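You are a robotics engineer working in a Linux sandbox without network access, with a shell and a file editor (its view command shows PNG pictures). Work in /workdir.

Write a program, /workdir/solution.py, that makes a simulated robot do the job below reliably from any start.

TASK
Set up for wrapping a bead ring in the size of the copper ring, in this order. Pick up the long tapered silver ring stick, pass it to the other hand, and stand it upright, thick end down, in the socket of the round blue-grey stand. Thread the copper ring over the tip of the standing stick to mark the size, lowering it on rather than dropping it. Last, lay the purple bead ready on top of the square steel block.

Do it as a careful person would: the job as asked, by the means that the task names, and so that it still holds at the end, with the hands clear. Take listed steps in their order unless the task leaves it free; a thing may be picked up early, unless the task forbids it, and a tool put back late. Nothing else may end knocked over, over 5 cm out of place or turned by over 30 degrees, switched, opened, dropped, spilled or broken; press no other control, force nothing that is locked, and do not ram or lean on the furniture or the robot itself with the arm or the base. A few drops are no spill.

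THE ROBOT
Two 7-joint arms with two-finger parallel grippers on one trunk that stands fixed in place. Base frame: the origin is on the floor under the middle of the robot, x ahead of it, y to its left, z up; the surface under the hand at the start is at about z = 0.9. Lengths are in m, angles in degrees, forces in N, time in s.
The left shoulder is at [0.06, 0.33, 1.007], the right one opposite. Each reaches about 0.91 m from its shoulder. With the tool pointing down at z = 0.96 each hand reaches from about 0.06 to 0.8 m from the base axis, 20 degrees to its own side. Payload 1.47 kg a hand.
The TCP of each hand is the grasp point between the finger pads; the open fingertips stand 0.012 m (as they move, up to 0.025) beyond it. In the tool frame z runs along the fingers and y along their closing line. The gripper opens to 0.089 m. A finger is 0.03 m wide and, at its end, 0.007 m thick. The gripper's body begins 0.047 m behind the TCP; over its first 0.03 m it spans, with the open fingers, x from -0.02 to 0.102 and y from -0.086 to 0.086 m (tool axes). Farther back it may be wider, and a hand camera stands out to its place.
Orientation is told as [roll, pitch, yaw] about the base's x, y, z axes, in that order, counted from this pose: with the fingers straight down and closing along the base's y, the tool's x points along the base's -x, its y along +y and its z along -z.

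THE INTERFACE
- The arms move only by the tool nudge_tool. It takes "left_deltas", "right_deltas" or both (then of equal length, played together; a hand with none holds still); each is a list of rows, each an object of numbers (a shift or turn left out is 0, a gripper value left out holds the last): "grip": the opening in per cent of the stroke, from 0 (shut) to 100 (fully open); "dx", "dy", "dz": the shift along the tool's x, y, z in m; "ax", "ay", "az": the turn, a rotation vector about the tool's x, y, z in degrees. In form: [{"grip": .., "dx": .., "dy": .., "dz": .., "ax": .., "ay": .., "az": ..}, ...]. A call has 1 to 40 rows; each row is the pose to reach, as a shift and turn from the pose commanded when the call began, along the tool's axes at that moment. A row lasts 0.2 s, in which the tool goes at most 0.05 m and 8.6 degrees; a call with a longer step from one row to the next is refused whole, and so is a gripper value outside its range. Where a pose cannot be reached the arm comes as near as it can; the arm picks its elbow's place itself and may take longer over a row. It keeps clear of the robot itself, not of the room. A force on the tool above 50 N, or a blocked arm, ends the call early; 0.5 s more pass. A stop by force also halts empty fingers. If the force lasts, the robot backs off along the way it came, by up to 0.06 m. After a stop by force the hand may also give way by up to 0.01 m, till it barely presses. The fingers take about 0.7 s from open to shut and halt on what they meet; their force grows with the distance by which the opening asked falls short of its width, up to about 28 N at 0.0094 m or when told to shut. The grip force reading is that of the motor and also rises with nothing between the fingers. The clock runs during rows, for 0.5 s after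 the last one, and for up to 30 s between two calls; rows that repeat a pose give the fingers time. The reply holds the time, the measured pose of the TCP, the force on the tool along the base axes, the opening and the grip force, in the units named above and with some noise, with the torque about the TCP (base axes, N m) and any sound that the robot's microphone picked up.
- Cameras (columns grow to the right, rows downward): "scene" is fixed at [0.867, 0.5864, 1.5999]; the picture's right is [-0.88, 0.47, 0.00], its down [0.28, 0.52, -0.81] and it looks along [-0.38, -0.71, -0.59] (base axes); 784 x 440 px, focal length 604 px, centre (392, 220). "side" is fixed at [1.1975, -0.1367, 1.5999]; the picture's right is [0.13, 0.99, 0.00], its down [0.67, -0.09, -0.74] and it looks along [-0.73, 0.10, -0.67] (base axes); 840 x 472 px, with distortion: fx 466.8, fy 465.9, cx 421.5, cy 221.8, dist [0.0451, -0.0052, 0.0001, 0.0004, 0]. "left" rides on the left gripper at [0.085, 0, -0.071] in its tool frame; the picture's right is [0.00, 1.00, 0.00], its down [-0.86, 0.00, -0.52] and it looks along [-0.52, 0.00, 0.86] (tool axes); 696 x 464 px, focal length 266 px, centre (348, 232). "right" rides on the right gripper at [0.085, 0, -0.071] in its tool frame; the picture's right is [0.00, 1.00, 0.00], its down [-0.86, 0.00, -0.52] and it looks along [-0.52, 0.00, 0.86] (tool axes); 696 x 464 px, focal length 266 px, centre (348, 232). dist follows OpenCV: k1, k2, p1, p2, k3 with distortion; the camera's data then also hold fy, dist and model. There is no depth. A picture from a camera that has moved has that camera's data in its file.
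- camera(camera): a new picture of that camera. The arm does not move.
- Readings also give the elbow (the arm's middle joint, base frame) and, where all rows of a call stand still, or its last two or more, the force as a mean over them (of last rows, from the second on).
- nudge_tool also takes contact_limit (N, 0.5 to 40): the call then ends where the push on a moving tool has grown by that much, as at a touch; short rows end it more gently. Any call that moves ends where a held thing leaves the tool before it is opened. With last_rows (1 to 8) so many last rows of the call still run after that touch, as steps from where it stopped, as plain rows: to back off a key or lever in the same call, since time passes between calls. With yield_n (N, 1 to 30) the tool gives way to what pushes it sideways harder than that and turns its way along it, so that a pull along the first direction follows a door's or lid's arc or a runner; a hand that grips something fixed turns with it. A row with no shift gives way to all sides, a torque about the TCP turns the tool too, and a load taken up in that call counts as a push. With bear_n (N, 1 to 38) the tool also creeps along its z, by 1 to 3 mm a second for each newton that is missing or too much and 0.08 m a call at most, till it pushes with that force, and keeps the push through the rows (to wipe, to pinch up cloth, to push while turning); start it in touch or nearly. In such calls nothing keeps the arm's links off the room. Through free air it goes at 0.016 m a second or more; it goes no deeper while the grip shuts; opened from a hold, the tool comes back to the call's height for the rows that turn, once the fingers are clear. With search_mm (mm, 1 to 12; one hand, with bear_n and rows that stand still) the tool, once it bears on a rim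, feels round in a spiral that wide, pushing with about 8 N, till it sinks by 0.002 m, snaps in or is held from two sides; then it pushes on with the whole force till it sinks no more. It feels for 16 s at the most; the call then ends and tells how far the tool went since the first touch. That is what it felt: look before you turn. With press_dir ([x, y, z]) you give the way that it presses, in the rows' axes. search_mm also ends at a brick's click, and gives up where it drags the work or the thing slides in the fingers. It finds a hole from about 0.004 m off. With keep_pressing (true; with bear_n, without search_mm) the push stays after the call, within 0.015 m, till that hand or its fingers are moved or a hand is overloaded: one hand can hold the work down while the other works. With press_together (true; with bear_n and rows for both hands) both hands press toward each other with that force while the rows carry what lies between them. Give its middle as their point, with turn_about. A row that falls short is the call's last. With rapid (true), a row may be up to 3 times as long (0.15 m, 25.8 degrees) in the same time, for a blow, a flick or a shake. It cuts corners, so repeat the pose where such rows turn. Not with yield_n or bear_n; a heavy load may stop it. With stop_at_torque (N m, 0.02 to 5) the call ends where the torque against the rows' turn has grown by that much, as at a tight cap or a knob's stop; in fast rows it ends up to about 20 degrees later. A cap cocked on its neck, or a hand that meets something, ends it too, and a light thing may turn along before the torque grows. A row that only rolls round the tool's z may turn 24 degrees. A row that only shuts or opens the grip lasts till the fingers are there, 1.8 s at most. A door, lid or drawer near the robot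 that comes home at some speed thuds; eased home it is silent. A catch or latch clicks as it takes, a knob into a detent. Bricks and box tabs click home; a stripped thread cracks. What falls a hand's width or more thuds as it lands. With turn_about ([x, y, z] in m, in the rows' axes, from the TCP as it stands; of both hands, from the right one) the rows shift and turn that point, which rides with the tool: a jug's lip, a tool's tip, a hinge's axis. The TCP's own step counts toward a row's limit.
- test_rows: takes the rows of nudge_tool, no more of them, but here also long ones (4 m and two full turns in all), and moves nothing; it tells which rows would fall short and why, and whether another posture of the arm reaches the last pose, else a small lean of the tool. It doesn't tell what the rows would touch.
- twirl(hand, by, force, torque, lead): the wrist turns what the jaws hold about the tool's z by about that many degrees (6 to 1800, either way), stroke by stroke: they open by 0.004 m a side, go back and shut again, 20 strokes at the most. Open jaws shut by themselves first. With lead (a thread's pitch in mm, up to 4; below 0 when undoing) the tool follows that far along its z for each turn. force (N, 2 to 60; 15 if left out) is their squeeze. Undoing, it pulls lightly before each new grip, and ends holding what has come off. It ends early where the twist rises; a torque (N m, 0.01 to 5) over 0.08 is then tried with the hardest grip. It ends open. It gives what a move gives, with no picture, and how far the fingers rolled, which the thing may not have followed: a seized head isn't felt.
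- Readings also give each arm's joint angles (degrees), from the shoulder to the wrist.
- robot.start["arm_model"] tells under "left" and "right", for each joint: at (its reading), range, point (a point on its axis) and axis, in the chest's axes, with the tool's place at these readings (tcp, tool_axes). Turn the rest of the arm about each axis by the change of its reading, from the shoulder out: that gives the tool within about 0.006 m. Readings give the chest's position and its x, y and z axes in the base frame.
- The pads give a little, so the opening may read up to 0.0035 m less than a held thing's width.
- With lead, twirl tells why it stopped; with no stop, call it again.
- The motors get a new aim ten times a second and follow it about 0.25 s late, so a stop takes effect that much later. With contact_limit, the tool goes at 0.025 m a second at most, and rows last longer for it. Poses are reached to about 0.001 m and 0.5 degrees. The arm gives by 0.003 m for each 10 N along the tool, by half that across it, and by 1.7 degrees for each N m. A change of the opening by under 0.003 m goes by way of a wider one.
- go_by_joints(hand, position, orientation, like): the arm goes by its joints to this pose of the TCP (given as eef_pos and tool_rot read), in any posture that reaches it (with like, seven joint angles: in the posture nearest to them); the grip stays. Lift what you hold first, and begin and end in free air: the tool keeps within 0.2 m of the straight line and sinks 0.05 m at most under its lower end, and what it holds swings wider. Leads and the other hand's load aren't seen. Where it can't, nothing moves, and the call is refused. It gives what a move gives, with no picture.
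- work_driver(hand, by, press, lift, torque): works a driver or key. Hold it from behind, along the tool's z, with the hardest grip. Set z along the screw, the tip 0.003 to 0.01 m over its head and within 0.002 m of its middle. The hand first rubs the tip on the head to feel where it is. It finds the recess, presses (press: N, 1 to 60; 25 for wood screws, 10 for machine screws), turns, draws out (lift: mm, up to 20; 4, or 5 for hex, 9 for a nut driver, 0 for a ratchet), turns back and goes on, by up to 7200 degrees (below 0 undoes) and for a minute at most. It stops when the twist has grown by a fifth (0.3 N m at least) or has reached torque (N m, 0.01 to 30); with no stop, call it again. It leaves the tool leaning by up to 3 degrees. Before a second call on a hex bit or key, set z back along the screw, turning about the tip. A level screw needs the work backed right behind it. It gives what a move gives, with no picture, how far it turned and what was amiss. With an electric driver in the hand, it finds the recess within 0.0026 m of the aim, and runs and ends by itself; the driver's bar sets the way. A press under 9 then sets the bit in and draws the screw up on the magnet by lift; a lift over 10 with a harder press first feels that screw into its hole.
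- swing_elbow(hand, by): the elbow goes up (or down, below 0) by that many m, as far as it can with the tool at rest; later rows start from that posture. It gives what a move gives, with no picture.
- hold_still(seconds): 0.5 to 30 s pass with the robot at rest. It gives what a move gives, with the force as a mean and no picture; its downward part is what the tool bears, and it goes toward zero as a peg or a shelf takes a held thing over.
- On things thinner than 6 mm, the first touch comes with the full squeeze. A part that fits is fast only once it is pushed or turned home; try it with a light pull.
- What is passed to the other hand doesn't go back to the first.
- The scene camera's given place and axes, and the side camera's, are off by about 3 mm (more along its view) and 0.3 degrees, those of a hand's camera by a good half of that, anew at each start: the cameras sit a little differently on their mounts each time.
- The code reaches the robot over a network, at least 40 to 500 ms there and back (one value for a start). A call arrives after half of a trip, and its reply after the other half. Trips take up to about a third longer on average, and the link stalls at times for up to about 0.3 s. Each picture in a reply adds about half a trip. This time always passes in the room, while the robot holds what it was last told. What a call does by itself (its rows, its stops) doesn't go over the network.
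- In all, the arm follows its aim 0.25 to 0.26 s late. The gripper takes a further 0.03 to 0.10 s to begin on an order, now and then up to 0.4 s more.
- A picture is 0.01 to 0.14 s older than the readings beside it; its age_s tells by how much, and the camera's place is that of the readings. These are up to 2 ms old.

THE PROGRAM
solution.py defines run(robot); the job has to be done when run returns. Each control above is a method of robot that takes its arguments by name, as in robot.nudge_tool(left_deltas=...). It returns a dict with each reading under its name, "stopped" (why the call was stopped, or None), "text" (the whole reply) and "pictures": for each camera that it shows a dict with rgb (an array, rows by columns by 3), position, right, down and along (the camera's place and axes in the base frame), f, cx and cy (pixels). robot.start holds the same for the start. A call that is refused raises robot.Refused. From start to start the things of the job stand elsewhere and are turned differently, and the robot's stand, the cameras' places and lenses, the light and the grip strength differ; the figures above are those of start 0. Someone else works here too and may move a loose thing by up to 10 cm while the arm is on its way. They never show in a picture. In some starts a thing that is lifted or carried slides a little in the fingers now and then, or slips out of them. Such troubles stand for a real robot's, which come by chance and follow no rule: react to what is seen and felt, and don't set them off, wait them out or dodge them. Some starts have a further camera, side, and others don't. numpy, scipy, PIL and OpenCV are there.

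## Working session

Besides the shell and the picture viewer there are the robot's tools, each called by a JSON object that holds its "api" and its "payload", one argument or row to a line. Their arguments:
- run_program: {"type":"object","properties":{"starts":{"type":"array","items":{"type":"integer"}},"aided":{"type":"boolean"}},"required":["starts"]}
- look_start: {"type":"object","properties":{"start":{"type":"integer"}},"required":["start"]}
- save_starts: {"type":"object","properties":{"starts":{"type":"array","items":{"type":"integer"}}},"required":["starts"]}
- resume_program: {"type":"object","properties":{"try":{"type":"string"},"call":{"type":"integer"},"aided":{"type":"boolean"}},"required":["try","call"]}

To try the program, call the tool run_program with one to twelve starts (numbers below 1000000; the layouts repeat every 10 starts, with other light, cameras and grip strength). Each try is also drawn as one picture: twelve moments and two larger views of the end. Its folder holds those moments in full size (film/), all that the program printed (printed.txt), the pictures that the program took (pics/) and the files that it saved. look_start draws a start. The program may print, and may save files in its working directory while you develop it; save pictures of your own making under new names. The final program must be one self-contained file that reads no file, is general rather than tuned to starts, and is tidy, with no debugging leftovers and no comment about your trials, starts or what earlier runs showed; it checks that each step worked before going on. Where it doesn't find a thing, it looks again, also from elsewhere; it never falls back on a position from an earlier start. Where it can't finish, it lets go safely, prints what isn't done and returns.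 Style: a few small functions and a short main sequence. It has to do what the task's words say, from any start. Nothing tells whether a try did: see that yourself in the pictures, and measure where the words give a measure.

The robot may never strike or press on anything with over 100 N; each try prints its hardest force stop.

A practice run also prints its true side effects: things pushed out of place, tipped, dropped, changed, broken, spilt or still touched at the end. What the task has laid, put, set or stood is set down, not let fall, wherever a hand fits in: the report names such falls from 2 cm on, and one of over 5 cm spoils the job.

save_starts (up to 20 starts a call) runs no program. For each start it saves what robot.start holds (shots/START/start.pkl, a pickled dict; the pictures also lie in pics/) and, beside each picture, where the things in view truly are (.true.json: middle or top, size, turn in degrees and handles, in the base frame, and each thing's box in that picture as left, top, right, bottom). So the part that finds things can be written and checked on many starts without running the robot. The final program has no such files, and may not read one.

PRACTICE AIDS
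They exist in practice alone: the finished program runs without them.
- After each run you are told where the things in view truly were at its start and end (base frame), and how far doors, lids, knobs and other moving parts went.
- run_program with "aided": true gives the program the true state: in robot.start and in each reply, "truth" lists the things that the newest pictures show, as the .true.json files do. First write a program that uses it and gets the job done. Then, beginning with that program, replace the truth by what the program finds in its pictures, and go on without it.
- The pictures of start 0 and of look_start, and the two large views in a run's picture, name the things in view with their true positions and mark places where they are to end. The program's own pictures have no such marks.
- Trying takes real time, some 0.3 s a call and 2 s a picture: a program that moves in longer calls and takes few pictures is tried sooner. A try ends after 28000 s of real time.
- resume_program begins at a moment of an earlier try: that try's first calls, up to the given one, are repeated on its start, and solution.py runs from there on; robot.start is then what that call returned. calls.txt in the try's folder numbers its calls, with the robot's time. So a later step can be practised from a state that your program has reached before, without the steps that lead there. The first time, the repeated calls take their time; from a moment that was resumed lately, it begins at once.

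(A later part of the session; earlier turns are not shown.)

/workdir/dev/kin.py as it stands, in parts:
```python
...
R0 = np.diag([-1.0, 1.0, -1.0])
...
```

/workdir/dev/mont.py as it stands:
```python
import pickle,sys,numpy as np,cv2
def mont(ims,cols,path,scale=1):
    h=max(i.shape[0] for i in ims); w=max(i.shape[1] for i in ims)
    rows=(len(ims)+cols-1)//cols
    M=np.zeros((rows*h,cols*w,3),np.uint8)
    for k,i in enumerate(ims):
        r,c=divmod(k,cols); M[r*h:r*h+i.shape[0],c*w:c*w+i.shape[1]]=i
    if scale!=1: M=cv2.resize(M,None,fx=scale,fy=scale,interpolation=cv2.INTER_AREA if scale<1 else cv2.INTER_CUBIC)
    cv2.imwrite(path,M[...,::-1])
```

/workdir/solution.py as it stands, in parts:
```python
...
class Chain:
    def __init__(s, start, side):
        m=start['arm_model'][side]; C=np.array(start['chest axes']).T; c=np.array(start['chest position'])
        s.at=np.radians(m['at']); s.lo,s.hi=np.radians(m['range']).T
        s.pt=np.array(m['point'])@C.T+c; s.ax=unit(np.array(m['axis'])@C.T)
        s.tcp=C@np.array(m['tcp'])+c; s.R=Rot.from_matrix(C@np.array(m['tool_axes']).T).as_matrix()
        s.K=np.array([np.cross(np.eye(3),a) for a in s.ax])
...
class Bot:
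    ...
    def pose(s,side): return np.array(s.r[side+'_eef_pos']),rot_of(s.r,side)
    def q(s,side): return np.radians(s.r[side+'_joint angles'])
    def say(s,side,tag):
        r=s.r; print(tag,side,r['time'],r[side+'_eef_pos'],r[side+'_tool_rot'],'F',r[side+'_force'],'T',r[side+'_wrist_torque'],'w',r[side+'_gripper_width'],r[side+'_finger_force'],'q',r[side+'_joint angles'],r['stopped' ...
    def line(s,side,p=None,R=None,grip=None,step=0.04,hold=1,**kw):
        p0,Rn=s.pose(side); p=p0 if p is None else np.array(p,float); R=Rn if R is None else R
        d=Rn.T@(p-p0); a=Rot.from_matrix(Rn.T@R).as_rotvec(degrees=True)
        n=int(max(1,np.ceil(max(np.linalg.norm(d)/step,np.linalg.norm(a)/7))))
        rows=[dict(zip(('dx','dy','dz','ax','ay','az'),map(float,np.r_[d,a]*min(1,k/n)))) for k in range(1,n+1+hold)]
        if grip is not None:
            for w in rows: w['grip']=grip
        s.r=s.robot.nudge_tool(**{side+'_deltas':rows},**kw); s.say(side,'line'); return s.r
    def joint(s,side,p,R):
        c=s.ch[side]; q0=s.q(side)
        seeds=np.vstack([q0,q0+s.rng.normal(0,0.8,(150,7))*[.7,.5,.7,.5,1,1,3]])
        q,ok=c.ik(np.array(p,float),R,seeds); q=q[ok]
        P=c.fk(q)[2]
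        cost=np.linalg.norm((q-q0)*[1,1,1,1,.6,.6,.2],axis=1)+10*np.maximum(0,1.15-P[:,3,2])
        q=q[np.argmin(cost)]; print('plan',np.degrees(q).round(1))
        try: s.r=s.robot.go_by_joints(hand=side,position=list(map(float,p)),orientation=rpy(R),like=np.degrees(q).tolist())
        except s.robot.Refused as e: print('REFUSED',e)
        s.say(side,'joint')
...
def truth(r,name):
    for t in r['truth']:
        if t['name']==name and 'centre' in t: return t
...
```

View /workdir/dev/a.png

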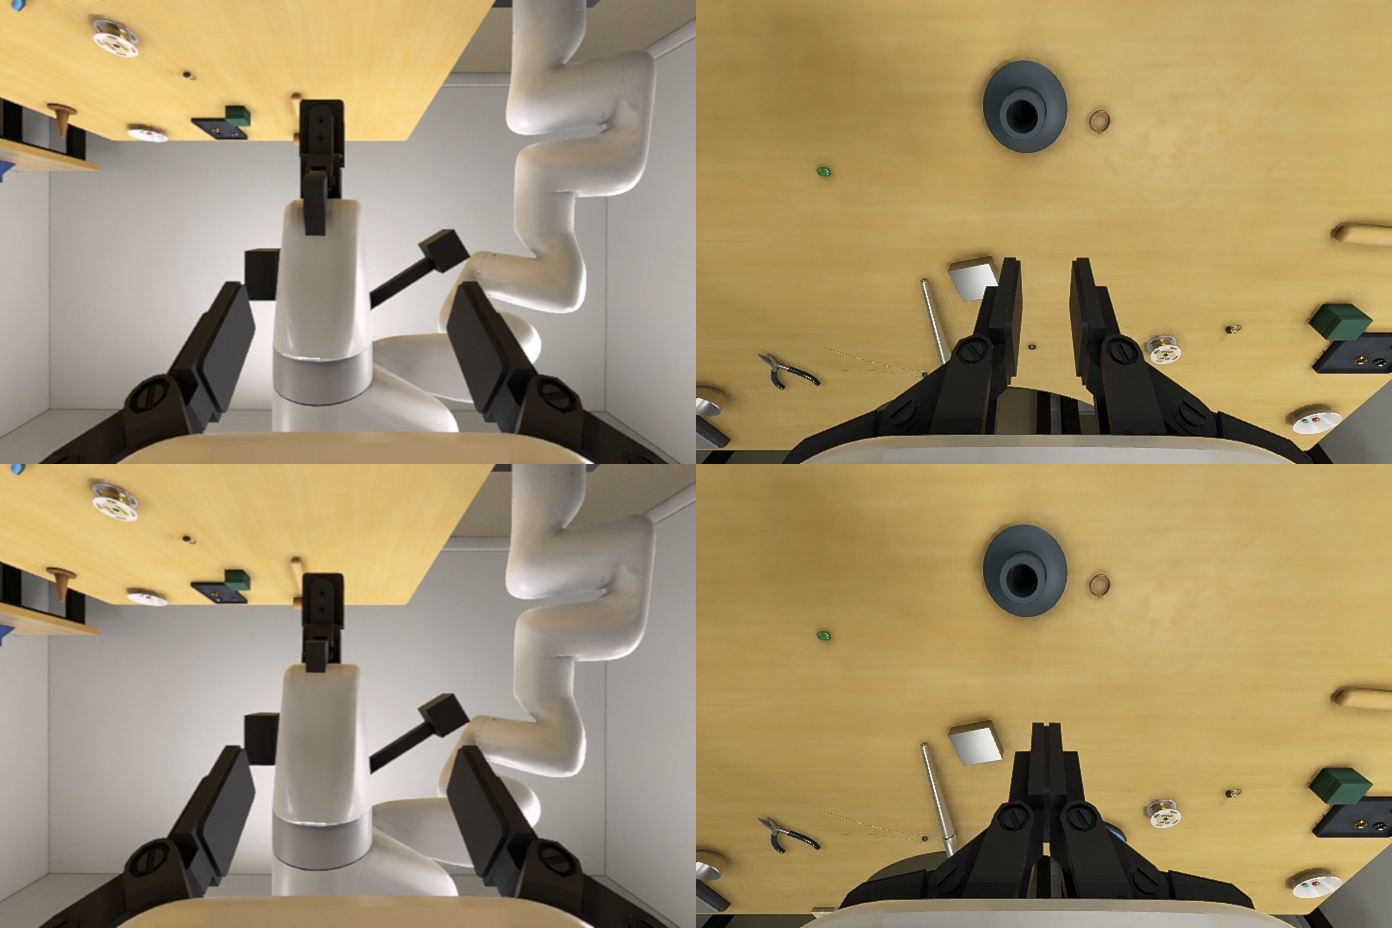

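View /workdir/dev/b.png

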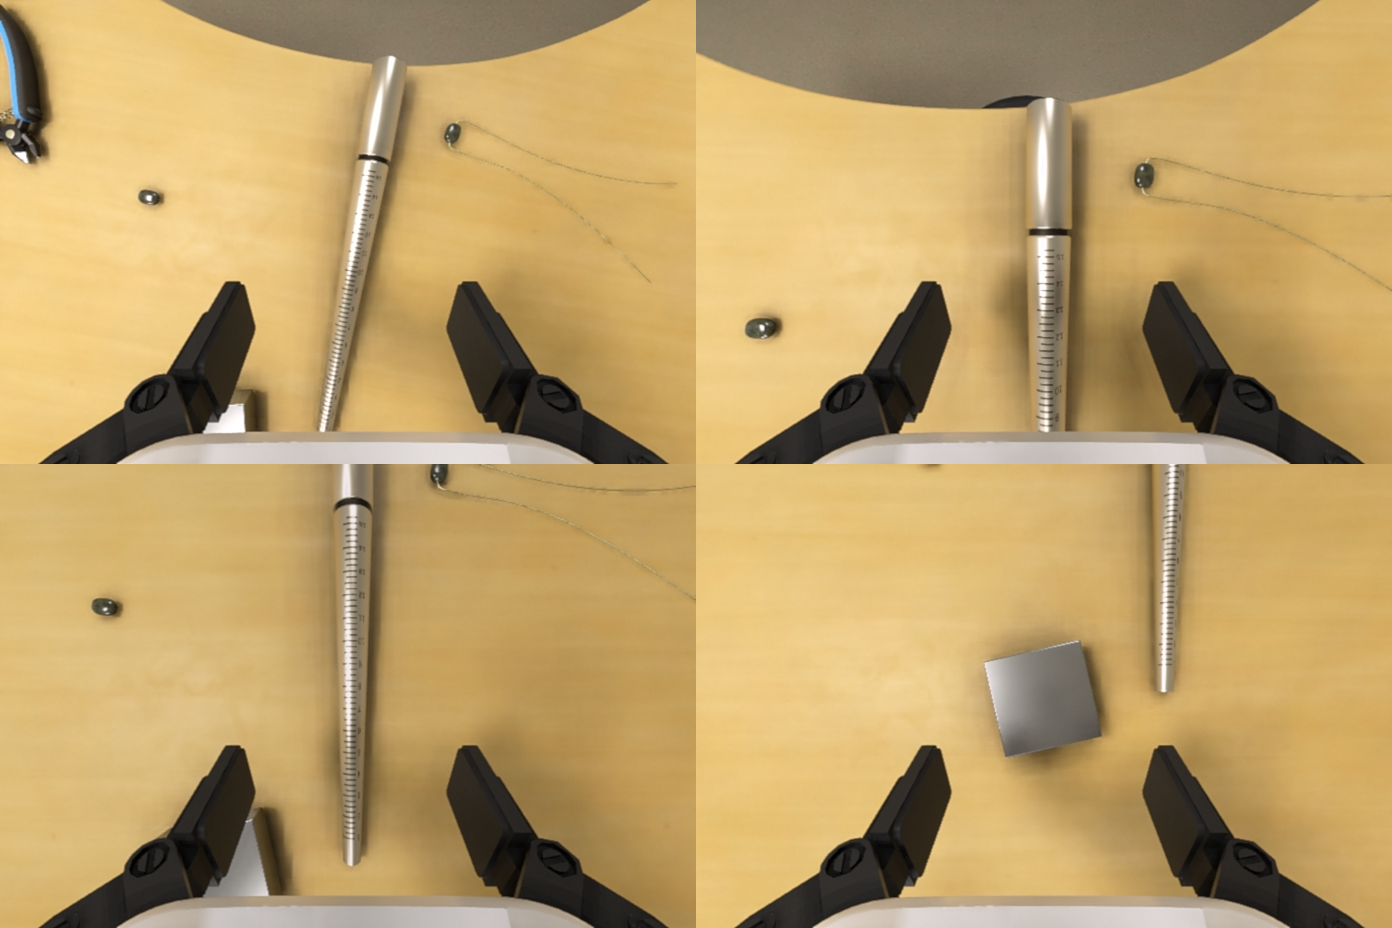

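View /workdir/dev/c.png

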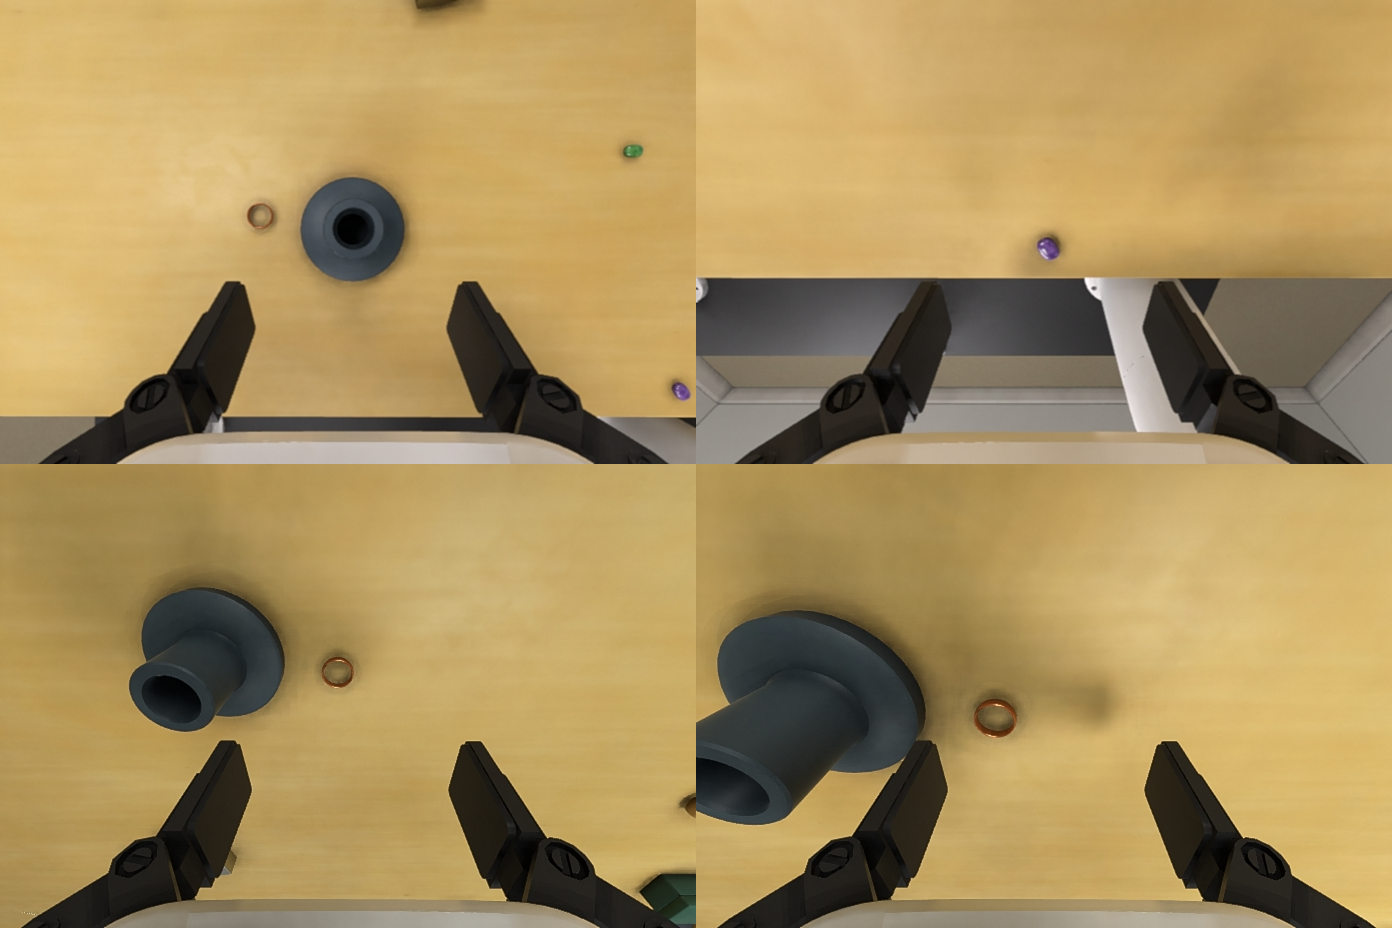

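```bash
cd /workdir/dev; cat > geo.py <<'EOF'
from kin import *
import glob
np.set_printoptions(precision=4,suppress=True,linewidth=150)
def ray(pic,uv):
    uv=np.asarray(uv,float)
    return pic['along']+((uv[...,0]-pic['cx'])/pic['f'])[...,None]*pic['right']+((uv[...,1]-pic['cy'])/pic['f'])[...,None]*pic['down']
def onplane(pic,uv,p,n):
    d=ray(pic,uv); return pic['position']+d*(((np.array(p)-pic['position'])@n)/(d@n))[...,None]
def project(pic,P):
    d=P-pic['position']; z=d@pic['along']
    return np.stack([pic['cx']+pic['f']*(d@pic['right'])/z,pic['cy']+pic['f']*(d@pic['down'])/z],-1)
def ortho(pic,c,ex,ey,w,h,res):
    xs=np.arange(-w/2,w/2,res); ys=np.arange(-h/2,h/2,res)
    P=np.array(c)+xs[None,:,None]*np.array(ex)+ys[:,None,None]*np.array(ey)
    uv=project(pic,P).astype(np.float32)
    return cv2.remap(pic['rgb'],uv[...,0],uv[...,1],cv2.INTER_CUBIC)
def rot_of(r, side):
    return Rot.from_euler('xyz', r[side+'_tool_rot'], degrees=True).as_matrix() @ R0
def load(run,pat): return [pickle.load(open(f,'rb')) for f in sorted(glob.glob(f'../runs/{run}*/{pat}.pkl'))]
EOF
python3 -c "
from geo import *
from mont import mont
S=load('002','s*')
s=S[0]; R=rot_of(s['r'],'left'); p=np.array(s['r']['left_eef_pos'])
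for name,uv,y in [('cam low',(452,229),-.0125),('cam out',(469,256),-.0125),('cam top',(443,272),-.0125),('cam in',(425,246),-.0125),('box a',(244,250),-.02),('box b',(245,300),-.02),('box b',(244,250),-.0),('fing',(300,99),-.018),('fing',(344,99),-.018),('body',(286,201),-.04),('body',(360,201),-.04),('fl',(273,360),0),('fl',(372,360),0),('rod',(371,300),0)]:
    P=onplane(s['pic'],uv,p+R[:,1]*y,R[:,1]); print(name,R.T@(P-p))
a=ortho(S[4]['pic'],[.80,-.086,.9125],[1,0,0],[0,-1,0],.2,.05,.00015)
b=ortho(S[6]['pic'],[.68,-.086,.908],[1,0,0],[0,-1,0],.2,.05,.00015)
c=ortho(S[8]['pic'],[.35,.08,.96],[1,0,0],[0,-1,0],.06,.06,.00015)
d=ortho(S[11]['pic'],[.362,.162,.906],[1,0,0],[0,-1,0],.06,.06,.00015)
e=ortho(S[9]['pic'],[.206,-.213,.903],[1,0,0],[0,-1,0],.06,.06,.00015)
mont([a,b,np.hstack([c,d,e])],1,'a.png')
for s in S:
  for side in ('left','right'):
    R=rot_of(s['r'],side); v=R.T@(s['pic']['position']-s['r'][side+'_eef_pos'])
    if abs(np.linalg.norm(v)-.11)<.005: print(side,v,R.T@s['pic']['along'],R.T@s['pic']['right'])
"
```

```text
cam low [ 0.0956 -0.0125 -0.0694]
cam out [ 0.1077 -0.0125 -0.0886]
cam top [ 0.0893 -0.0125 -0.0999]
cam in [ 0.0765 -0.0125 -0.0815]
box a [-0.0489 -0.02   -0.0841]
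box b [-0.0482 -0.02   -0.1182]
box b [-0.0567  0.     -0.0855]
fing [-0.0113 -0.018   0.0196]
fing [ 0.019  -0.018   0.0197]
body [-0.0157 -0.04   -0.0529]
body [ 0.0291 -0.04   -0.0528]
fl [-0.0347  0.     -0.1688]
fl [ 0.0403  0.     -0.1686]
rod [ 0.0394  0.     -0.1232]
right [ 0.0844  0.0013 -0.0714] [-0.5177  0.0031  0.8555] [ 0.0003  1.     -0.0035]
left [ 0.0836 -0.     -0.0705] [-0.516   0.0012  0.8566] [ 0.0022  1.     -0.0001]
right [ 0.0843  0.0012 -0.0714] [-0.5173  0.0024  0.8558] [-0.      1.     -0.0027]
left [ 0.0835 -0.     -0.0704] [-0.5161  0.0012  0.8566] [ 0.0022  1.     -0.0001]
right [ 0.0845  0.0003 -0.0723] [-0.5186  0.0007  0.855 ] [ 0.0008  1.     -0.0002]
right [ 0.0848  0.0002 -0.0722] [-0.5168  0.0003  0.8561] [0.0008 1.     0.0001]
right [ 0.0846  0.0001 -0.072 ] [-0.5183  0.0011  0.8552] [ 0.0012  1.     -0.0005]
right [ 0.0846  0.0007 -0.0719] [-0.5189 -0.0002  0.8548] [0.0014 1.     0.0011]
right [ 0.0847  0.0004 -0.0718] [-0.5188 -0.0001  0.8549] [0.0022 1.     0.0014]
right [ 0.084   0.0004 -0.0715] [-0.5182  0.0013  0.8553] [ 0.0022  1.     -0.0002]
left [ 0.084   0.0001 -0.0704] [-0.516   0.0001  0.8566] [0.0028 1.     0.0015]
left [ 0.0834 -0.0003 -0.0705] [-0.5161  0.0004  0.8566] [0.0016 1.     0.0005]
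```

View /workdir/dev/a.png

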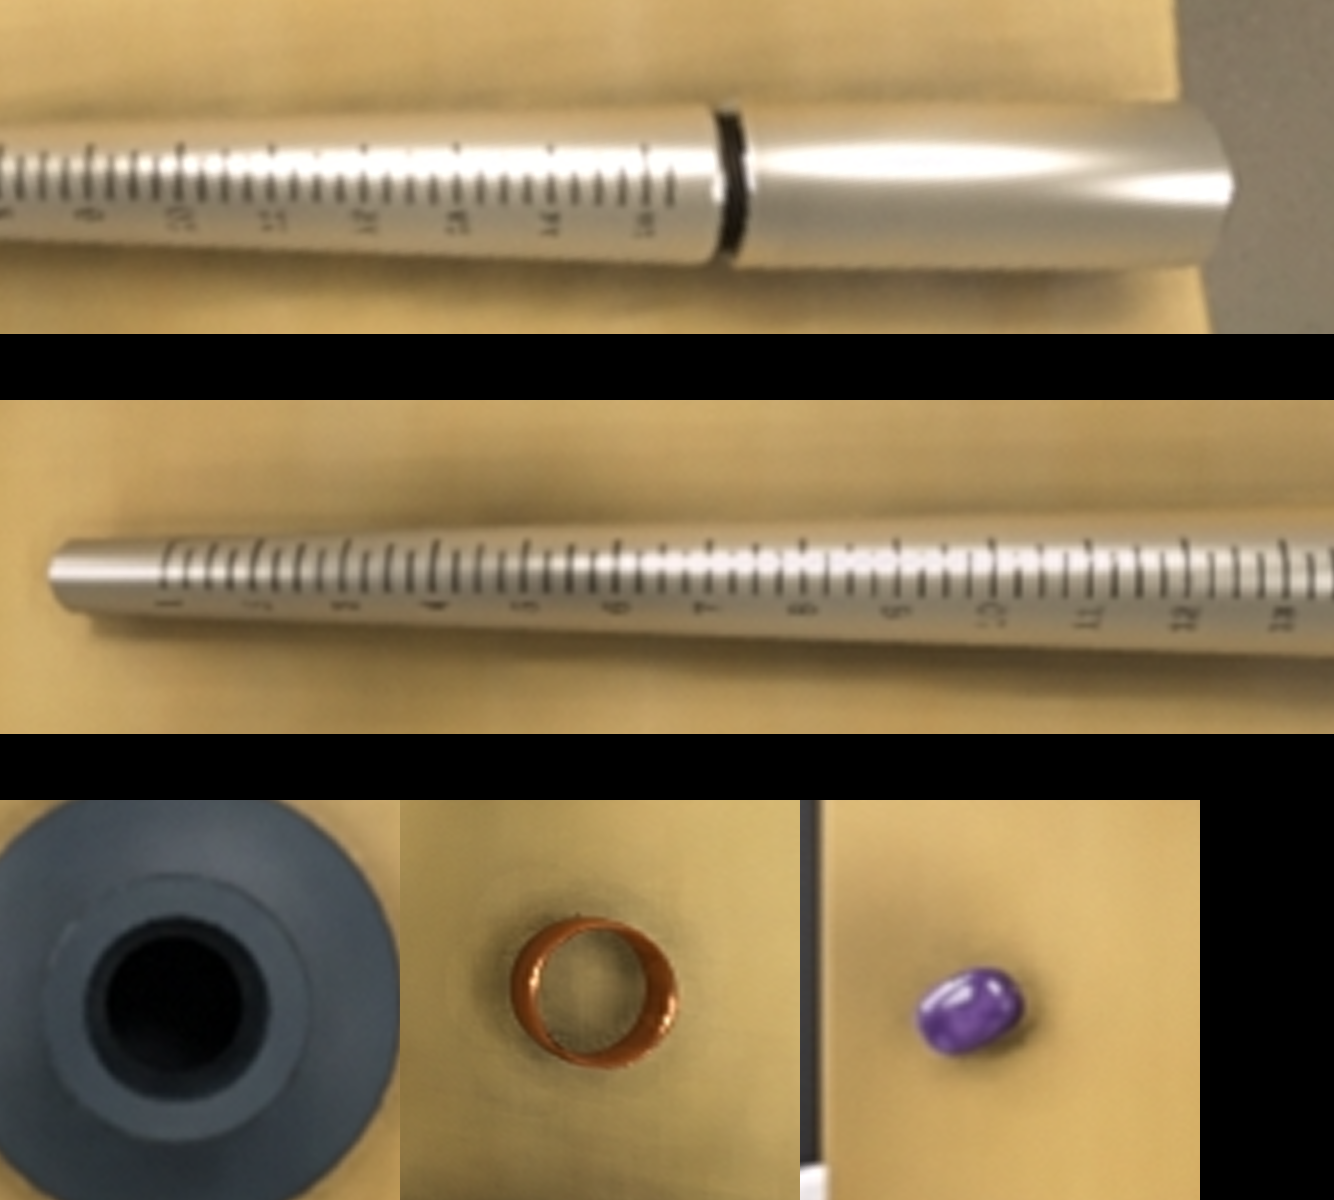

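```bash
cd /workdir/dev
cat > p_0head.py <<'EOF'
"""Stand the ring stick in its socket, thread the copper ring on it and lay the purple bead on the steel block."""
from itertools import product

import cv2
import numpy as np
from scipy.spatial.transform import Rotation

# Sizes in m.  Places along the stick are counted from its thick end.
TABLE = 0.9
STICK_LENGTH, BAND_AT, THICK_R, TIP_R = 0.29, 0.074, 0.0125, 0.0055
STAND_R, STAND_FOOT, STAND_TOP, TUBE_R, SOCKET_R = 0.045, 0.012, 0.06, 0.02, 0.0135
RING_R, RING_BORE_R, RING_HEIGHT = 0.0115, 0.0098, 0.006
BLOCK_SIDE, BLOCK_TOP = 0.064, 0.019
BEAD_HEIGHT = 0.006
STROKE, FINGERTIP, FINGER_HALF_WIDTH = 0.089, 0.025, 0.015
CAMERA_AT, CAMERA_TILT = np.array([0.085, 0.0, -0.071]), 31.0

UP = np.array([0.0, 0.0, 1.0])
FINGERS_DOWN = np.diag([-1.0, 1.0, -1.0])
RNG = np.random.default_rng(0)


class Setback(Exception):
    """A step has not worked and may be tried again."""


def unit(v):
    return v / np.linalg.norm(v, axis=-1, keepdims=True)


def level(azimuth):
    """Level unit vectors at these azimuths (degrees)."""
    a = np.radians(azimuth)
    return np.stack([np.cos(a), np.sin(a), np.zeros_like(a)], -1)


def azimuth_of(v):
    return np.degrees(np.arctan2(v[1], v[0]))


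def tool_axes(azimuth, lean):
    """Tool axes with the fingers leaning toward azimuth; the camera is under them, or over them if lean < 0."""
    return Rotation.from_euler("yz", [-lean, azimuth], degrees=True).as_matrix() @ FINGERS_DOWN


def stick_radius(s):
    return np.interp(s, [BAND_AT, STICK_LENGTH], [THICK_R, TIP_R])


EOF
cat > p_2arm.py <<'EOF'
# ---------------------------------------------------------------- arms

# Spheres (x, y, z, radius) in tool axes round the gripper's body, its box, its camera and the wrist.
HAND_SPHERES = np.array([
    [0, 0.028, -0.075, 0.031], [0, -0.028, -0.075, 0.031], [0, 0.02, -0.112, 0.037], [0, -0.02, -0.112, 0.037],
    [0, 0, -0.15, 0.046], [0, 0, -0.185, 0.054], [0, 0, -0.24, 0.054],
    [-0.04, 0, -0.1, 0.028], [0.06, 0, -0.105, 0.013], [0.088, 0, -0.081, 0.018]])
NOTHING = np.zeros((0, 4))


class Arm:
    """One arm: its readings, its kinematics, and moves that keep clear of the bench and of the other arm."""

    def __init__(self, bench, side):
        start = bench.robot.start
        model, chest = start["arm_model"][side], np.array(start["chest axes"]).T
        self.bench, self.side = bench, side
        self.outward = 1.0 if side == "left" else -1.0
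        self.q0 = np.radians(model["at"])
        self.low, self.high = np.radians(model["range"]).T
        self.points = np.array(model["point"]) @ chest.T + start["chest position"]
        self.axes = unit(np.array(model["axis"]) @ chest.T)
        self.p0 = chest @ model["tcp"] + start["chest position"]
        self.R0 = Rotation.from_matrix(chest @ np.array(model["tool_axes"]).T).as_matrix()
        self.load = NOTHING                # spheres round what is held, in tool axes
        self.camera_shift = np.zeros(3)    # true less stated place of the hand camera, in tool axes

    def reading(self, name):
        return np.array(self.bench.readings[f"{self.side}_{name}"])

    p = property(lambda self: self.reading("eef_pos"))
    R = property(lambda self: Rotation.from_euler("xyz", self.reading("tool_rot"), True).as_matrix() @ FINGERS_DOWN)
    q = property(lambda self: np.radians(self.reading("joint angles")))
    width = property(lambda self: float(self.reading("gripper_width")))
    other = property(lambda self: next(arm for arm in self.bench.arms if arm is not self))

    def forward(self, q):
        """TCP, tool axes, joint points and joint axes for each row of joint angles."""
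        R, t, points, axes = np.tile(np.eye(3), (len(q), 1, 1)), np.zeros((len(q), 3)), [], []
        for point, axis, turn in zip(self.points, self.axes, (q - self.q0).T):
            points.append(R @ point + t)
            axes.append(R @ axis)
            K, turn = np.cross(np.eye(3), axis), turn[:, None, None]
            R = R @ (np.eye(3) + np.sin(turn) * K + (1 - np.cos(turn)) * (K @ K))
            t = points[-1] - R @ point
        return R @ self.p0 + t, R @ self.R0, np.stack(points, 1), np.stack(axes, 1)

    def inverse(self, p, R, q, rounds):
        """Joint angles near the rows of q for the poses p, R, and which of them got there."""
        for _ in range(rounds):
            now_p, now_R, points, axes = self.forward(q)
            error = np.hstack([p - now_p, 0.3 * Rotation.from_matrix(R @ now_R.swapaxes(1, 2)).as_rotvec()])
            J = np.concatenate([np.cross(axes, now_p[:, None] - points), 0.3 * axes], 2)
            step = (J @ np.linalg.solve(J.swapaxes(1, 2) @ J + 2e-4 * np.eye(6), error[..., None]))[..., 0]
            step *= 0.5 / np.maximum(0.5, np.abs(step).max(1, keepdims=True))
            q = np.clip(q + step, self.low + 0.1, self.high - 0.1)
        return q, np.linalg.norm(error, axis=1) < 0.001

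    def spheres(self, q, width=None):
        """Centres and radii of spheres round the arm; the first four are the fingertips, the last ones the load."""
        p, R, points, axes = self.forward(q)
        y = (self.width if width is None else width) / 2
        fingers = [[x, s * (y + 0.004), 0.013, 0.011] for x in (-0.007, 0.007) for s in (-1, 1)]
        fingers += [[0, s * (y + dy), z, r] for dy, z, r in ((0.005, -0.015, 0.017), (0.02, -0.048, 0.02)) for s in (-1, 1)]
        hand = np.vstack([fingers, HAND_SPHERES])
        shoulder, elbow, wrist = points[:, 0], points[:, 3], points[:, 4]
        forearm = axes[:, 4] * np.sum((elbow - wrist) * axes[:, 4], 1, keepdims=True)
        links = [shoulder + k * (points[:, 2] - shoulder) for k in (0.35, 0.7)]
        links += [wrist + k * forearm for k in (0.4, 0.6, 0.8, 1.0)]
        links += [centre + s * 0.045 * axes[:, j] for s in (-1, 1)
                  for centre, j in ((elbow, 3), (wrist, 5), (wrist + 0.2 * forearm, 5))]
        in_base = lambda spheres: p[:, None] + spheres[:, :3] @ R.swapaxes(1, 2)
        return (np.concatenate([in_base(hand), np.stack(links, 1), in_base(self.load)], 1),
                np.r_[hand[:, 3], np.full(len(links), 0.06), self.load[:, 3]])

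    def gaps(self, q, width=None, touching=None):
        """Room left round each sphere; fingertips and load may meet the table and the thing named by touching."""
        centres, radii = self.spheres(q, width)
        may_touch = np.zeros(len(radii), bool)
        may_touch[:4] = may_touch[len(radii) - len(self.load):] = touching is not None
        gap = np.where(may_touch, 1.0, np.minimum(centres[..., 2] - TABLE, centres[..., 0] + 0.3))
        for name, posts in self.bench.posts().items():
            aside = np.linalg.norm(centres[..., None, :2] - posts[:, :2], axis=-1) - posts[:, 2]
            to_posts = np.hypot(np.maximum(aside, 0), np.maximum(centres[..., 2:] - posts[:, 3], 0)).min(-1)
            gap = np.minimum(gap, np.where(may_touch & (name == touching), 1.0, to_posts))
        others, other_radii = self.other.spheres(self.other.q[None])
        solid = len(other_radii) - (len(self.other.load) if touching == "stick" else 0)
        to_other = np.linalg.norm(centres[..., None, :] - others[0, :solid], axis=-1) - other_radii[:solid]
        return np.minimum(gap, to_other.min(-1)) - radii

    def plan(self, options, width=None, touching=None):
        """The cheapest option (tool axes, places passed in a line, extra cost): its cost, index and first posture."""
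        seeds = max(3, 600 // len(options))
        R, places, cost = (np.repeat(np.array(column, float), seeds, 0) for column in zip(*options))
        q = self.q0 * [1, 0, 0, 1, 0, 0.6, 0] + RNG.normal(size=(len(R), 7)) * [0.5, 0.5, 0.6, 0.4, 1.0, 0.8, 1.7]
        q[::seeds] = self.q
        first, good = self.inverse(places[:, 0], R, q, 30)
        cost += 0.3 * np.linalg.norm((first - self.q) * [1, 1, 1, 1, 0.6, 0.6, 0.4], axis=1)
        alive, q = np.flatnonzero(good), first[good]
        for k in range(places.shape[1]):
            if not len(alive):
                break
            q, good = self.inverse(places[alive, k], R[alive], q, 8)
            gap = self.gaps(q, width, touching)
            cost[alive] += (np.sum(np.maximum(0, 1 - gap / 0.04) ** 2, 1) + self.strain(q)) / places.shape[1]
            good &= gap.min(1) > 0.001
            alive, q = alive[good], q[good]
        if not len(alive):
            return np.inf, None, None
        best = alive[np.argmin(cost[alive])]
        return cost[best], best // seeds, first[best]

    def strain(self, q):
        """Cost of postures near a joint's limit, stretched out, with a low elbow or a straight wrist."""
        near = lambda value, scale: np.maximum(0, 1 - value / scale) ** 2
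        points = self.forward(q)[2]
        return (3 * near(np.minimum(q - self.low, self.high - q), 0.5).sum(1) + 3 * near(np.abs(q[:, 3] - 0.4), 0.6)
                + near(np.abs(q[:, 5]), 0.4) + 2 * near(points[:, 3, 2] - points[:, 0, 2], 0.2)
                + 2 * near(2.6 - np.abs(q[:, [0, 2]]), 1.0).sum(1))

    def route(self, goal):
        """Postures on a clear way to the goal, straight in the joints or by way of one or two others."""
        start = self.q
        needed = np.minimum(0.035, self.gaps(np.array([start, goal])).min(0) - 0.004)

        def clear(a, b):
            steps = np.linspace(a, b, int(np.abs(b - a).max() / 0.06) + 3)
            return all((self.gaps(part) >= needed).all() for part in (steps[::5], steps))

        if clear(start, goal):
            return [start, goal]
        p, R = self.forward(np.array([start, goal]))[:2]
        for spread in (0.03, 0.06, 0.1, 0.15, 0.2):
            raised = [self.inverse(p[k] + spread * (UP + RNG.normal(size=(40, 3))), R[k], np.tile(q, (40, 1)), 15)[0]
                      for k, q in enumerate((start, goal))]
            between = start + RNG.random((40, 1)) * (goal - start) + 3 * spread * RNG.normal(size=(40, 7))
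            between = np.clip(between, self.low + 0.1, self.high - 0.1)
            ways = [[start, via, goal] for via in np.vstack(raised + [between])]
            ways += [[start, a, b, goal] for a, b in zip(*raised)]
            for way in sorted(ways, key=lambda way: np.linalg.norm(np.diff(way, axis=0), axis=1).sum()):
                if all(map(clear, way, way[1:])):
                    return way
        raise Setback(f"the {self.side} arm finds no clear way")

    def travel(self, goal):
        """Go through free air to a posture, in stretches short enough for the arm to keep to the route."""
        way = self.route(goal)
        for a, b in zip(way, way[1:]):
            for q in np.linspace(a, b, int(np.abs((b - a) * [1, 1, 1, 1, 0.7, 0.7, 0.4]).max() / 0.7) + 2)[1:]:
                (p,), (R,) = self.forward(q[None])[:2]
                angles = Rotation.from_matrix(R @ FINGERS_DOWN).as_euler("xyz", degrees=True)
                if self.bench.call("go_by_joints", hand=self.side, position=p.tolist(), orientation=angles.tolist(),
                                   like=np.degrees(q).tolist())["stopped"]:
                    raise Setback(f"the {self.side} arm was stopped on its way")

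    def go(self, options, width=None, touching=None):
        """Travel to the first place of the best option, and return that option's index."""
        _, index, posture = self.plan(options, width, touching)
        if index is None:
            raise Setback(f"the {self.side} arm has no room or reach")
        self.travel(posture)
        return index

    def line(self, p, R=None, speed=0.1, **limits):
        """Move the tool straight to a pose; returns why it was stopped, or None."""
        shift = self.R.T @ (p - self.p)
        turn = np.zeros(3) if R is None else Rotation.from_matrix(self.R.T @ R).as_rotvec(degrees=True)
        count = min(38, int(max(np.linalg.norm(shift) / (0.2 * speed), np.linalg.norm(turn) / 5)) + 1)
        rows = [dict(zip(("dx", "dy", "dz", "ax", "ay", "az"), (min(1, k / count) * np.r_[shift, turn]).tolist()))
                for k in range(1, count + 3)]
        return self.bench.call("nudge_tool", **{f"{self.side}_deltas": rows}, **limits)["stopped"]

    def grip(self, width):
        """Open or shut the fingers to this width."""
        self.bench.call("nudge_tool", **{f"{self.side}_deltas": [{"grip": 100 * width / STROKE}] * 3})


EOF
cat > t_bench.py <<'EOF'
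import pickle, time
np.set_printoptions(precision=4,suppress=True,linewidth=170)
class Bench:
    def __init__(self, robot, start=None):
        self.robot, self.readings = robot, dict(robot.start)
        if 'arm_model' not in robot.start: robot.start.update(arm_model=ARM_MODEL)
        self.arms=[Arm(self,'left'),Arm(self,'right')]; self.P={}; self.n=0; self.truth={}
        self.note(robot.start)
    def note(self,r):
        for t in r.get('truth',[]):
            if 'centre' in t: self.truth[t['name']]=t
    def posts(self): return self.P
    def call(self,name,**kw):
        r=getattr(self.robot,name)(**kw); self.readings.update(r); self.note(r)
        for side in ('left','right'):
            if side+'_deltas' in kw or kw.get('hand')==side:
                print(f"  {name[:5]} {side[0]} t{r['time']}",r[side+'_eef_pos'],r[side+'_tool_rot'],'F',r.get(side+'_mean force',r[side+'_force']),'T',r[side+'_wrist_torque'],'w',r[side+'_gripper_width'],r[side+'_finger_force'],'q',np.round(r[side+'_joint angles']).astype(int),r['stopped'] or '', [l for l in r['text'].split('\n') if not l.startswith(('left_','right_','chest','time','left joints','right joints'))] or '')
        return r
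    def snap(self,cam,tag=''):
        r=self.call('camera',camera=cam); pic=r['pictures'][cam]; self.n+=1
        pickle.dump(dict(pic=pic,r={k:v for k,v in r.items() if k!='pictures' and not isinstance(v,dict)}),open(f's{self.n:02d}_{cam}_{tag}.pkl','wb')); return pic
    def tell(self,name):
        t=self.truth[name]; print('TRUE',name,t['centre'],t['yaw'],t['tilt'],t['foot_top_z'])
def park(arm):
    arm.go([(tool_axes(a,0),[[0.2,arm.outward*0.62,1.25]],0) for a in range(0,360,30)])
def views(point,dist,azimuths,tilts):
    out=[]
    for az,tilt,over in product(azimuths,tilts,(0,1)):
        R=tool_axes(az,tilt-20) if not over else tool_axes(az+180,-tilt-20)
        d=level(az)*np.sin(np.radians(tilt))-UP*np.cos(np.radians(tilt))
        out.append((R,[point-dist*d-R@CAMERA_AT],0))
    return out
def corner_at(R,p):
    return p-R@np.array([FINGER_HALF_WIDTH*np.sign(np.round(-R[2,0],3)),0,FINGERTIP])
EOF
cat > p2.py <<'EOF'
def run(robot):
    b=Bench(robot); L,Rr=b.arms
    c=lambda n: np.array(b.truth[n]['centre'])
    stand=c('ring stick stand'); block=c('steel bench block'); mid=c('ring stick')
    b.P={'stand':np.array([[*stand[:2],.045,.912],[*stand[:2],.02,.96]]),'block':np.array([[*block[:2],.045,.919]])}
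    A,B=(Rr,L) if mid[1]<0.1 else (L,Rr)
    sA,sB=0.15,0.085
    end=mid+[.145,0,0]; g=end-[sA,0,0]; g[2]=TABLE+.0015
    opts=[(tool_axes(180,-l),[corner_at(tool_axes(180,-l),g)+UP*h for h in (.07,0)],abs(l)/40) for l in (15,20,25,30,35,40)]
    t=time.time(); k=A.go(opts,.05,'stick'); print('lean idx',k,time.time()-t); R,pl,_=opts[k]
    A.grip(.05); A.line(pl[0],R); b.snap(A.side,'hover')
    A.line(pl[1]+.01*UP,R); A.line(pl[1],R,speed=.01,contact_limit=3); b.snap(A.side,'down')
    A.grip(0); b.snap(A.side,'shut'); b.tell('ring stick')
    axis=np.array([-1,0,-.0326]); foot=np.array([end[0],end[1],TABLE+.015])
    fA,aA=A.R.T@(foot-A.p),A.R.T@unit(axis)
    A.line(A.p+.08*UP); r=b.call('hold_still',seconds=2); print(r['text']); b.snap(A.side,'lifted'); b.tell('ring stick')
    ss=np.linspace(.01,.28,12); A.load=np.c_[fA+ss[:,None]*aA,stick_radius(ss)+.003]
    lean=np.degrees(np.arctan2(-aA[0],-aA[2])); print('carry lean',lean)
    opts=[]
    for x,y,az in product((.45,.5,.55,.6),(-.1,0,.1),(50,70,90)):
        R=tool_axes(-A.outward*az,lean); opts.append((R,[np.array([x,y,TABLE+.06])-R@fA],0))
    t=time.time(); k=A.go(opts); print(time.time()-t); A.line(opts[k][1][0],opts[k][0])
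    foot=A.p+A.R@fA; print('foot',foot,A.R@aA); b.snap('scene','held'); b.tell('ring stick')
    opts=[]
    for az,l in product(range(40,140,10),(45,55,60)):
        R=tool_axes(-B.outward*az,l); p=foot+sB*UP-R@[0,0,.005]
        opts.append((R,[p-level(-B.outward*az)*d for d in (.08,0)],0))
    B.grip(.06); t=time.time(); k=B.go(opts,.06,'stick'); print(time.time()-t); R,pl,_=opts[k]; B.line(pl[0],R)
    b.snap(B.side,'pre_take'); b.snap(A.side,'pre_take')
    B.line(pl[1],R,contact_limit=4); B.grip(0); b.snap('scene','both'); b.snap('side','both'); b.tell('ring stick')
    fB,aB=B.R.T@(A.p+A.R@fA-B.p),B.R.T@A.R@aA
    A.grip(.06); A.line(A.p-.08*unit(A.R[:,2]*[1,1,0])); A.load=NOTHING
    B.load=np.c_[fB+ss[:,None]*aB,stick_radius(ss)+.003]
    b.snap(A.side,'taken'); b.snap(B.side,'taken'); b.tell('ring stick'); print('foot',B.p+B.R@fB)
    park(A)
    lean=np.degrees(np.arctan2(-aB[0],-aB[2])); opts=[]
    for az in range(0,360,10):
        R=tool_axes(az,lean); opts.append((R,[np.array([*stand[:2],z])-R@fB for z in (.99,.912)],0))
    k=B.go(opts,None,'stand'); R,pl,_=opts[k]; az=10*k; B.line(pl[0],R)
    rim=np.array([*stand[:2],.96])
    A.go(views(rim,.2,[az+s*d for s in (-1,1) for d in (70,90,110)],(50,60,70))); A.grip(.089)
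    b.snap(A.side,'over'); b.snap(B.side,'over')
    B.line(pl[0]-.024*UP,R); b.snap(A.side,'near'); b.snap(B.side,'near'); b.tell('ring stick')
    B.line(pl[0]-.036*UP,R,speed=.008,contact_limit=3); b.snap(A.side,'in'); b.tell('ring stick')
EOF
cat p_0head.py p_2arm.py t_bench.py p2.py > ../solution.py
```

```text
(no output)
```

{"api": "run_program", "payload": {
  "starts": [0],
  "aided": true
}}

```text
start 0: the program ran to its end; ended at 61 s after 46 calls; force stops 0; side effects: ring stick is still touched; picture: runs/003_start0/film.png
truly, at the start (base frame, m): ring stick middle [0.737, -0.086, 0.91], turned 90.0 degrees; ring stick stand socket top [0.35, 0.08, 0.912], turned -90.0 degrees; copper ring middle [0.362, 0.162, 0.903], turned -112.0 degrees; amethyst bead middle [0.206, -0.213, 0.903], turned -151.0 degrees; steel bench block top [0.586, -0.002, 0.919], turned 5.0 degrees; ring stick stand middle [0.35, 0.08, 0.93], turned -90.0 degrees; jade bead middle [0.42, -0.17, 0.903], turned -90.0 degrees; steel bench block middle [0.586, -0.002, 0.909], turned 13.0 degrees
truly, at the end (base frame, m): ring stick middle [0.348, 0.078, 1.105], turned -60.0 degrees; ring stick stand socket top [0.35, 0.08, 0.912], turned -90.0 degrees; copper ring middle [0.362, 0.162, 0.903], turned -112.0 degrees; amethyst bead middle [0.206, -0.213, 0.903], turned -151.0 degrees; steel bench block top [0.586, -0.002, 0.919], turned 5.0 degrees; ring stick stand middle [0.35, 0.08, 0.93], turned -90.0 degrees; jade bead middle [0.42, -0.17, 0.903], turned -90.0 degrees; steel bench block middle [0.586, -0.002, 0.909], turned 13.0 degrees; stone bead middle [0.757, 0.078, 0.903], turned -94.0 degrees
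truly, parts that move: wire nippers handle turns from 20 (shut) to 0 (open) degrees: 20 at the start, 20 to 20 on the way, 20 at the end; chain-nose pliers handle turns from 34 (shut) to 0 (open) degrees: 34 at the start, 34 to 34 on the way, 34 at the end; green ring box lid turns from 0 (shut) to 95 (open) degrees: -0 at the start, -0 to -0 on the way, -0 at the end
 [-0.3, -59.8, -79.5] F [-0.17, 0.02, -0.09] T [0.0, 0.02, -0.02] w 0.0601 0.0 q [ 35  10 -32 109  73  68  70]  
  nudge l t39.5 [0.5997, 0.1045, 1.0479] [-0.5, -59.8, -79.4] F [1.76, 0.4, 0.13] T [0.0, 0.03, -0.11] w 0.024 27.8 q [ 35  11 -32 109  73  68  70]  
TRUE ring stick [0.6, 0.099, 1.104] -8.0 4 [0.959, 1.25]
  nudge r t41.3 [0.6008, 0.0801, 1.1007] [1.4, -76.5, 88.6] F [-0.54, -0.17, 0.05] T [0.01, -0.01, -0.02] w 0.0596 0.0 q [26 22 -6 93 88 68 69]  
  nudge r t43.1 [0.6011, -0.0002, 1.0999] [0.8, -76.5, 88.9] F [-0.25, -0.03, 0.13] T [0.03, 0.0, 0.02] w 0.0596 0.0 q [19 18 -9 98 85 76 66]  
TRUE ring stick [0.6, 0.1, 1.104] -8.0 4 [0.959, 1.25]
foot [0.5993 0.0993 0.96  ]
  go_by r t46.2 [0.5125, -0.3137, 1.1845] [-10.6, -34.9, 99.4] F [-0.2, -0.6, -0.1] T [0.0, 0.0, -0.03] w 0.0596 0.2 q [  6  -4 -22  93  35  95  70]  
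  go_by r t48.0 [0.1985, -0.6202, 1.2505] [-0.1, -0.3, 60.2] F [0.5, -0.6, -0.3] T [0.01, -0.06, -0.01] w 0.0596 0.2 q [ -6 -27 -36  87 -16 114  74]  
  go_by l t49.7 [0.3527, 0.0828, 1.0779] [0.1, -59.6, -130.0] F [0.7, 0.4, -2.2] T [-0.02, -0.01, 0.03] w 0.024 28.1 q [ 36  -6 -25 118  48 100  56]  
  nudge l t50.9 [0.3542, 0.0819, 1.0775] [0.3, -59.6, -130.3] F [0.02, 0.19, -2.31] T [-0.02, 0.01, 0.01] w 0.024 27.8 q [ 36  -5 -25 118  48 100  55]  
  go_by r t53.4 [0.4425, -0.3174, 1.1591] [-2.8, -20.9, 102.8] F [0.8, 0.9, -0.3] T [0.02, 0.0, -0.01] w 0.0596 0.1 q [  4 -14 -13 101  18  97  71]  
  go_by r t54.8 [0.3886, 0.0115, 1.0479] [0.1, -50.0, 120.2] F [0.1, -0.4, -1.1] T [0.04, 0.02, -0.01] w 0.0596 0.1 q [ 21  -2   3 116  51  79  67]  
  nudge r t57.2 [0.3891, 0.0112, 1.0475] [0.0, -50.1, 120.1] F [-0.26, 0.01, -0.13] T [-0.04, 0.03, 0.0] w 0.0887 0.2 q [ 21  -2   3 116  51  79  67]  
  nudge l t58.8 [0.3539, 0.0829, 1.0538] [-0.6, -59.6, -129.5] F [0.16, 0.15, -2.78] T [0.01, 0.0, 0.01] w 0.024 28.0 q [ 36  -4 -25 120  48  98  53]  
TRUE ring stick [0.349, 0.078, 1.108] -60.0 5 [0.962, 1.254]
  nudge l t60.6 [0.3539, 0.0827, 1.0503] [-0.5, -59.6, -129.6] F [-0.5, -0.3, 0.1] T [0.05, 0.01, 0.04] w 0.024 28.3 q [ 36  -4 -25 120  48  98  52] stopped in row 5 (left hand): the force on the tool changed by as much as was asked; the commanded pose now lies on the row's line, as far along as the tool got ["stopped in row 5 (left hand): the force on the tool changed by as much as was asked; the commanded pose now lies on the row's line, as far along as the tool got"]
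TRUE ring stick [0.349, 0.078, 1.105] -60.0 6 [0.959, 1.251]
```

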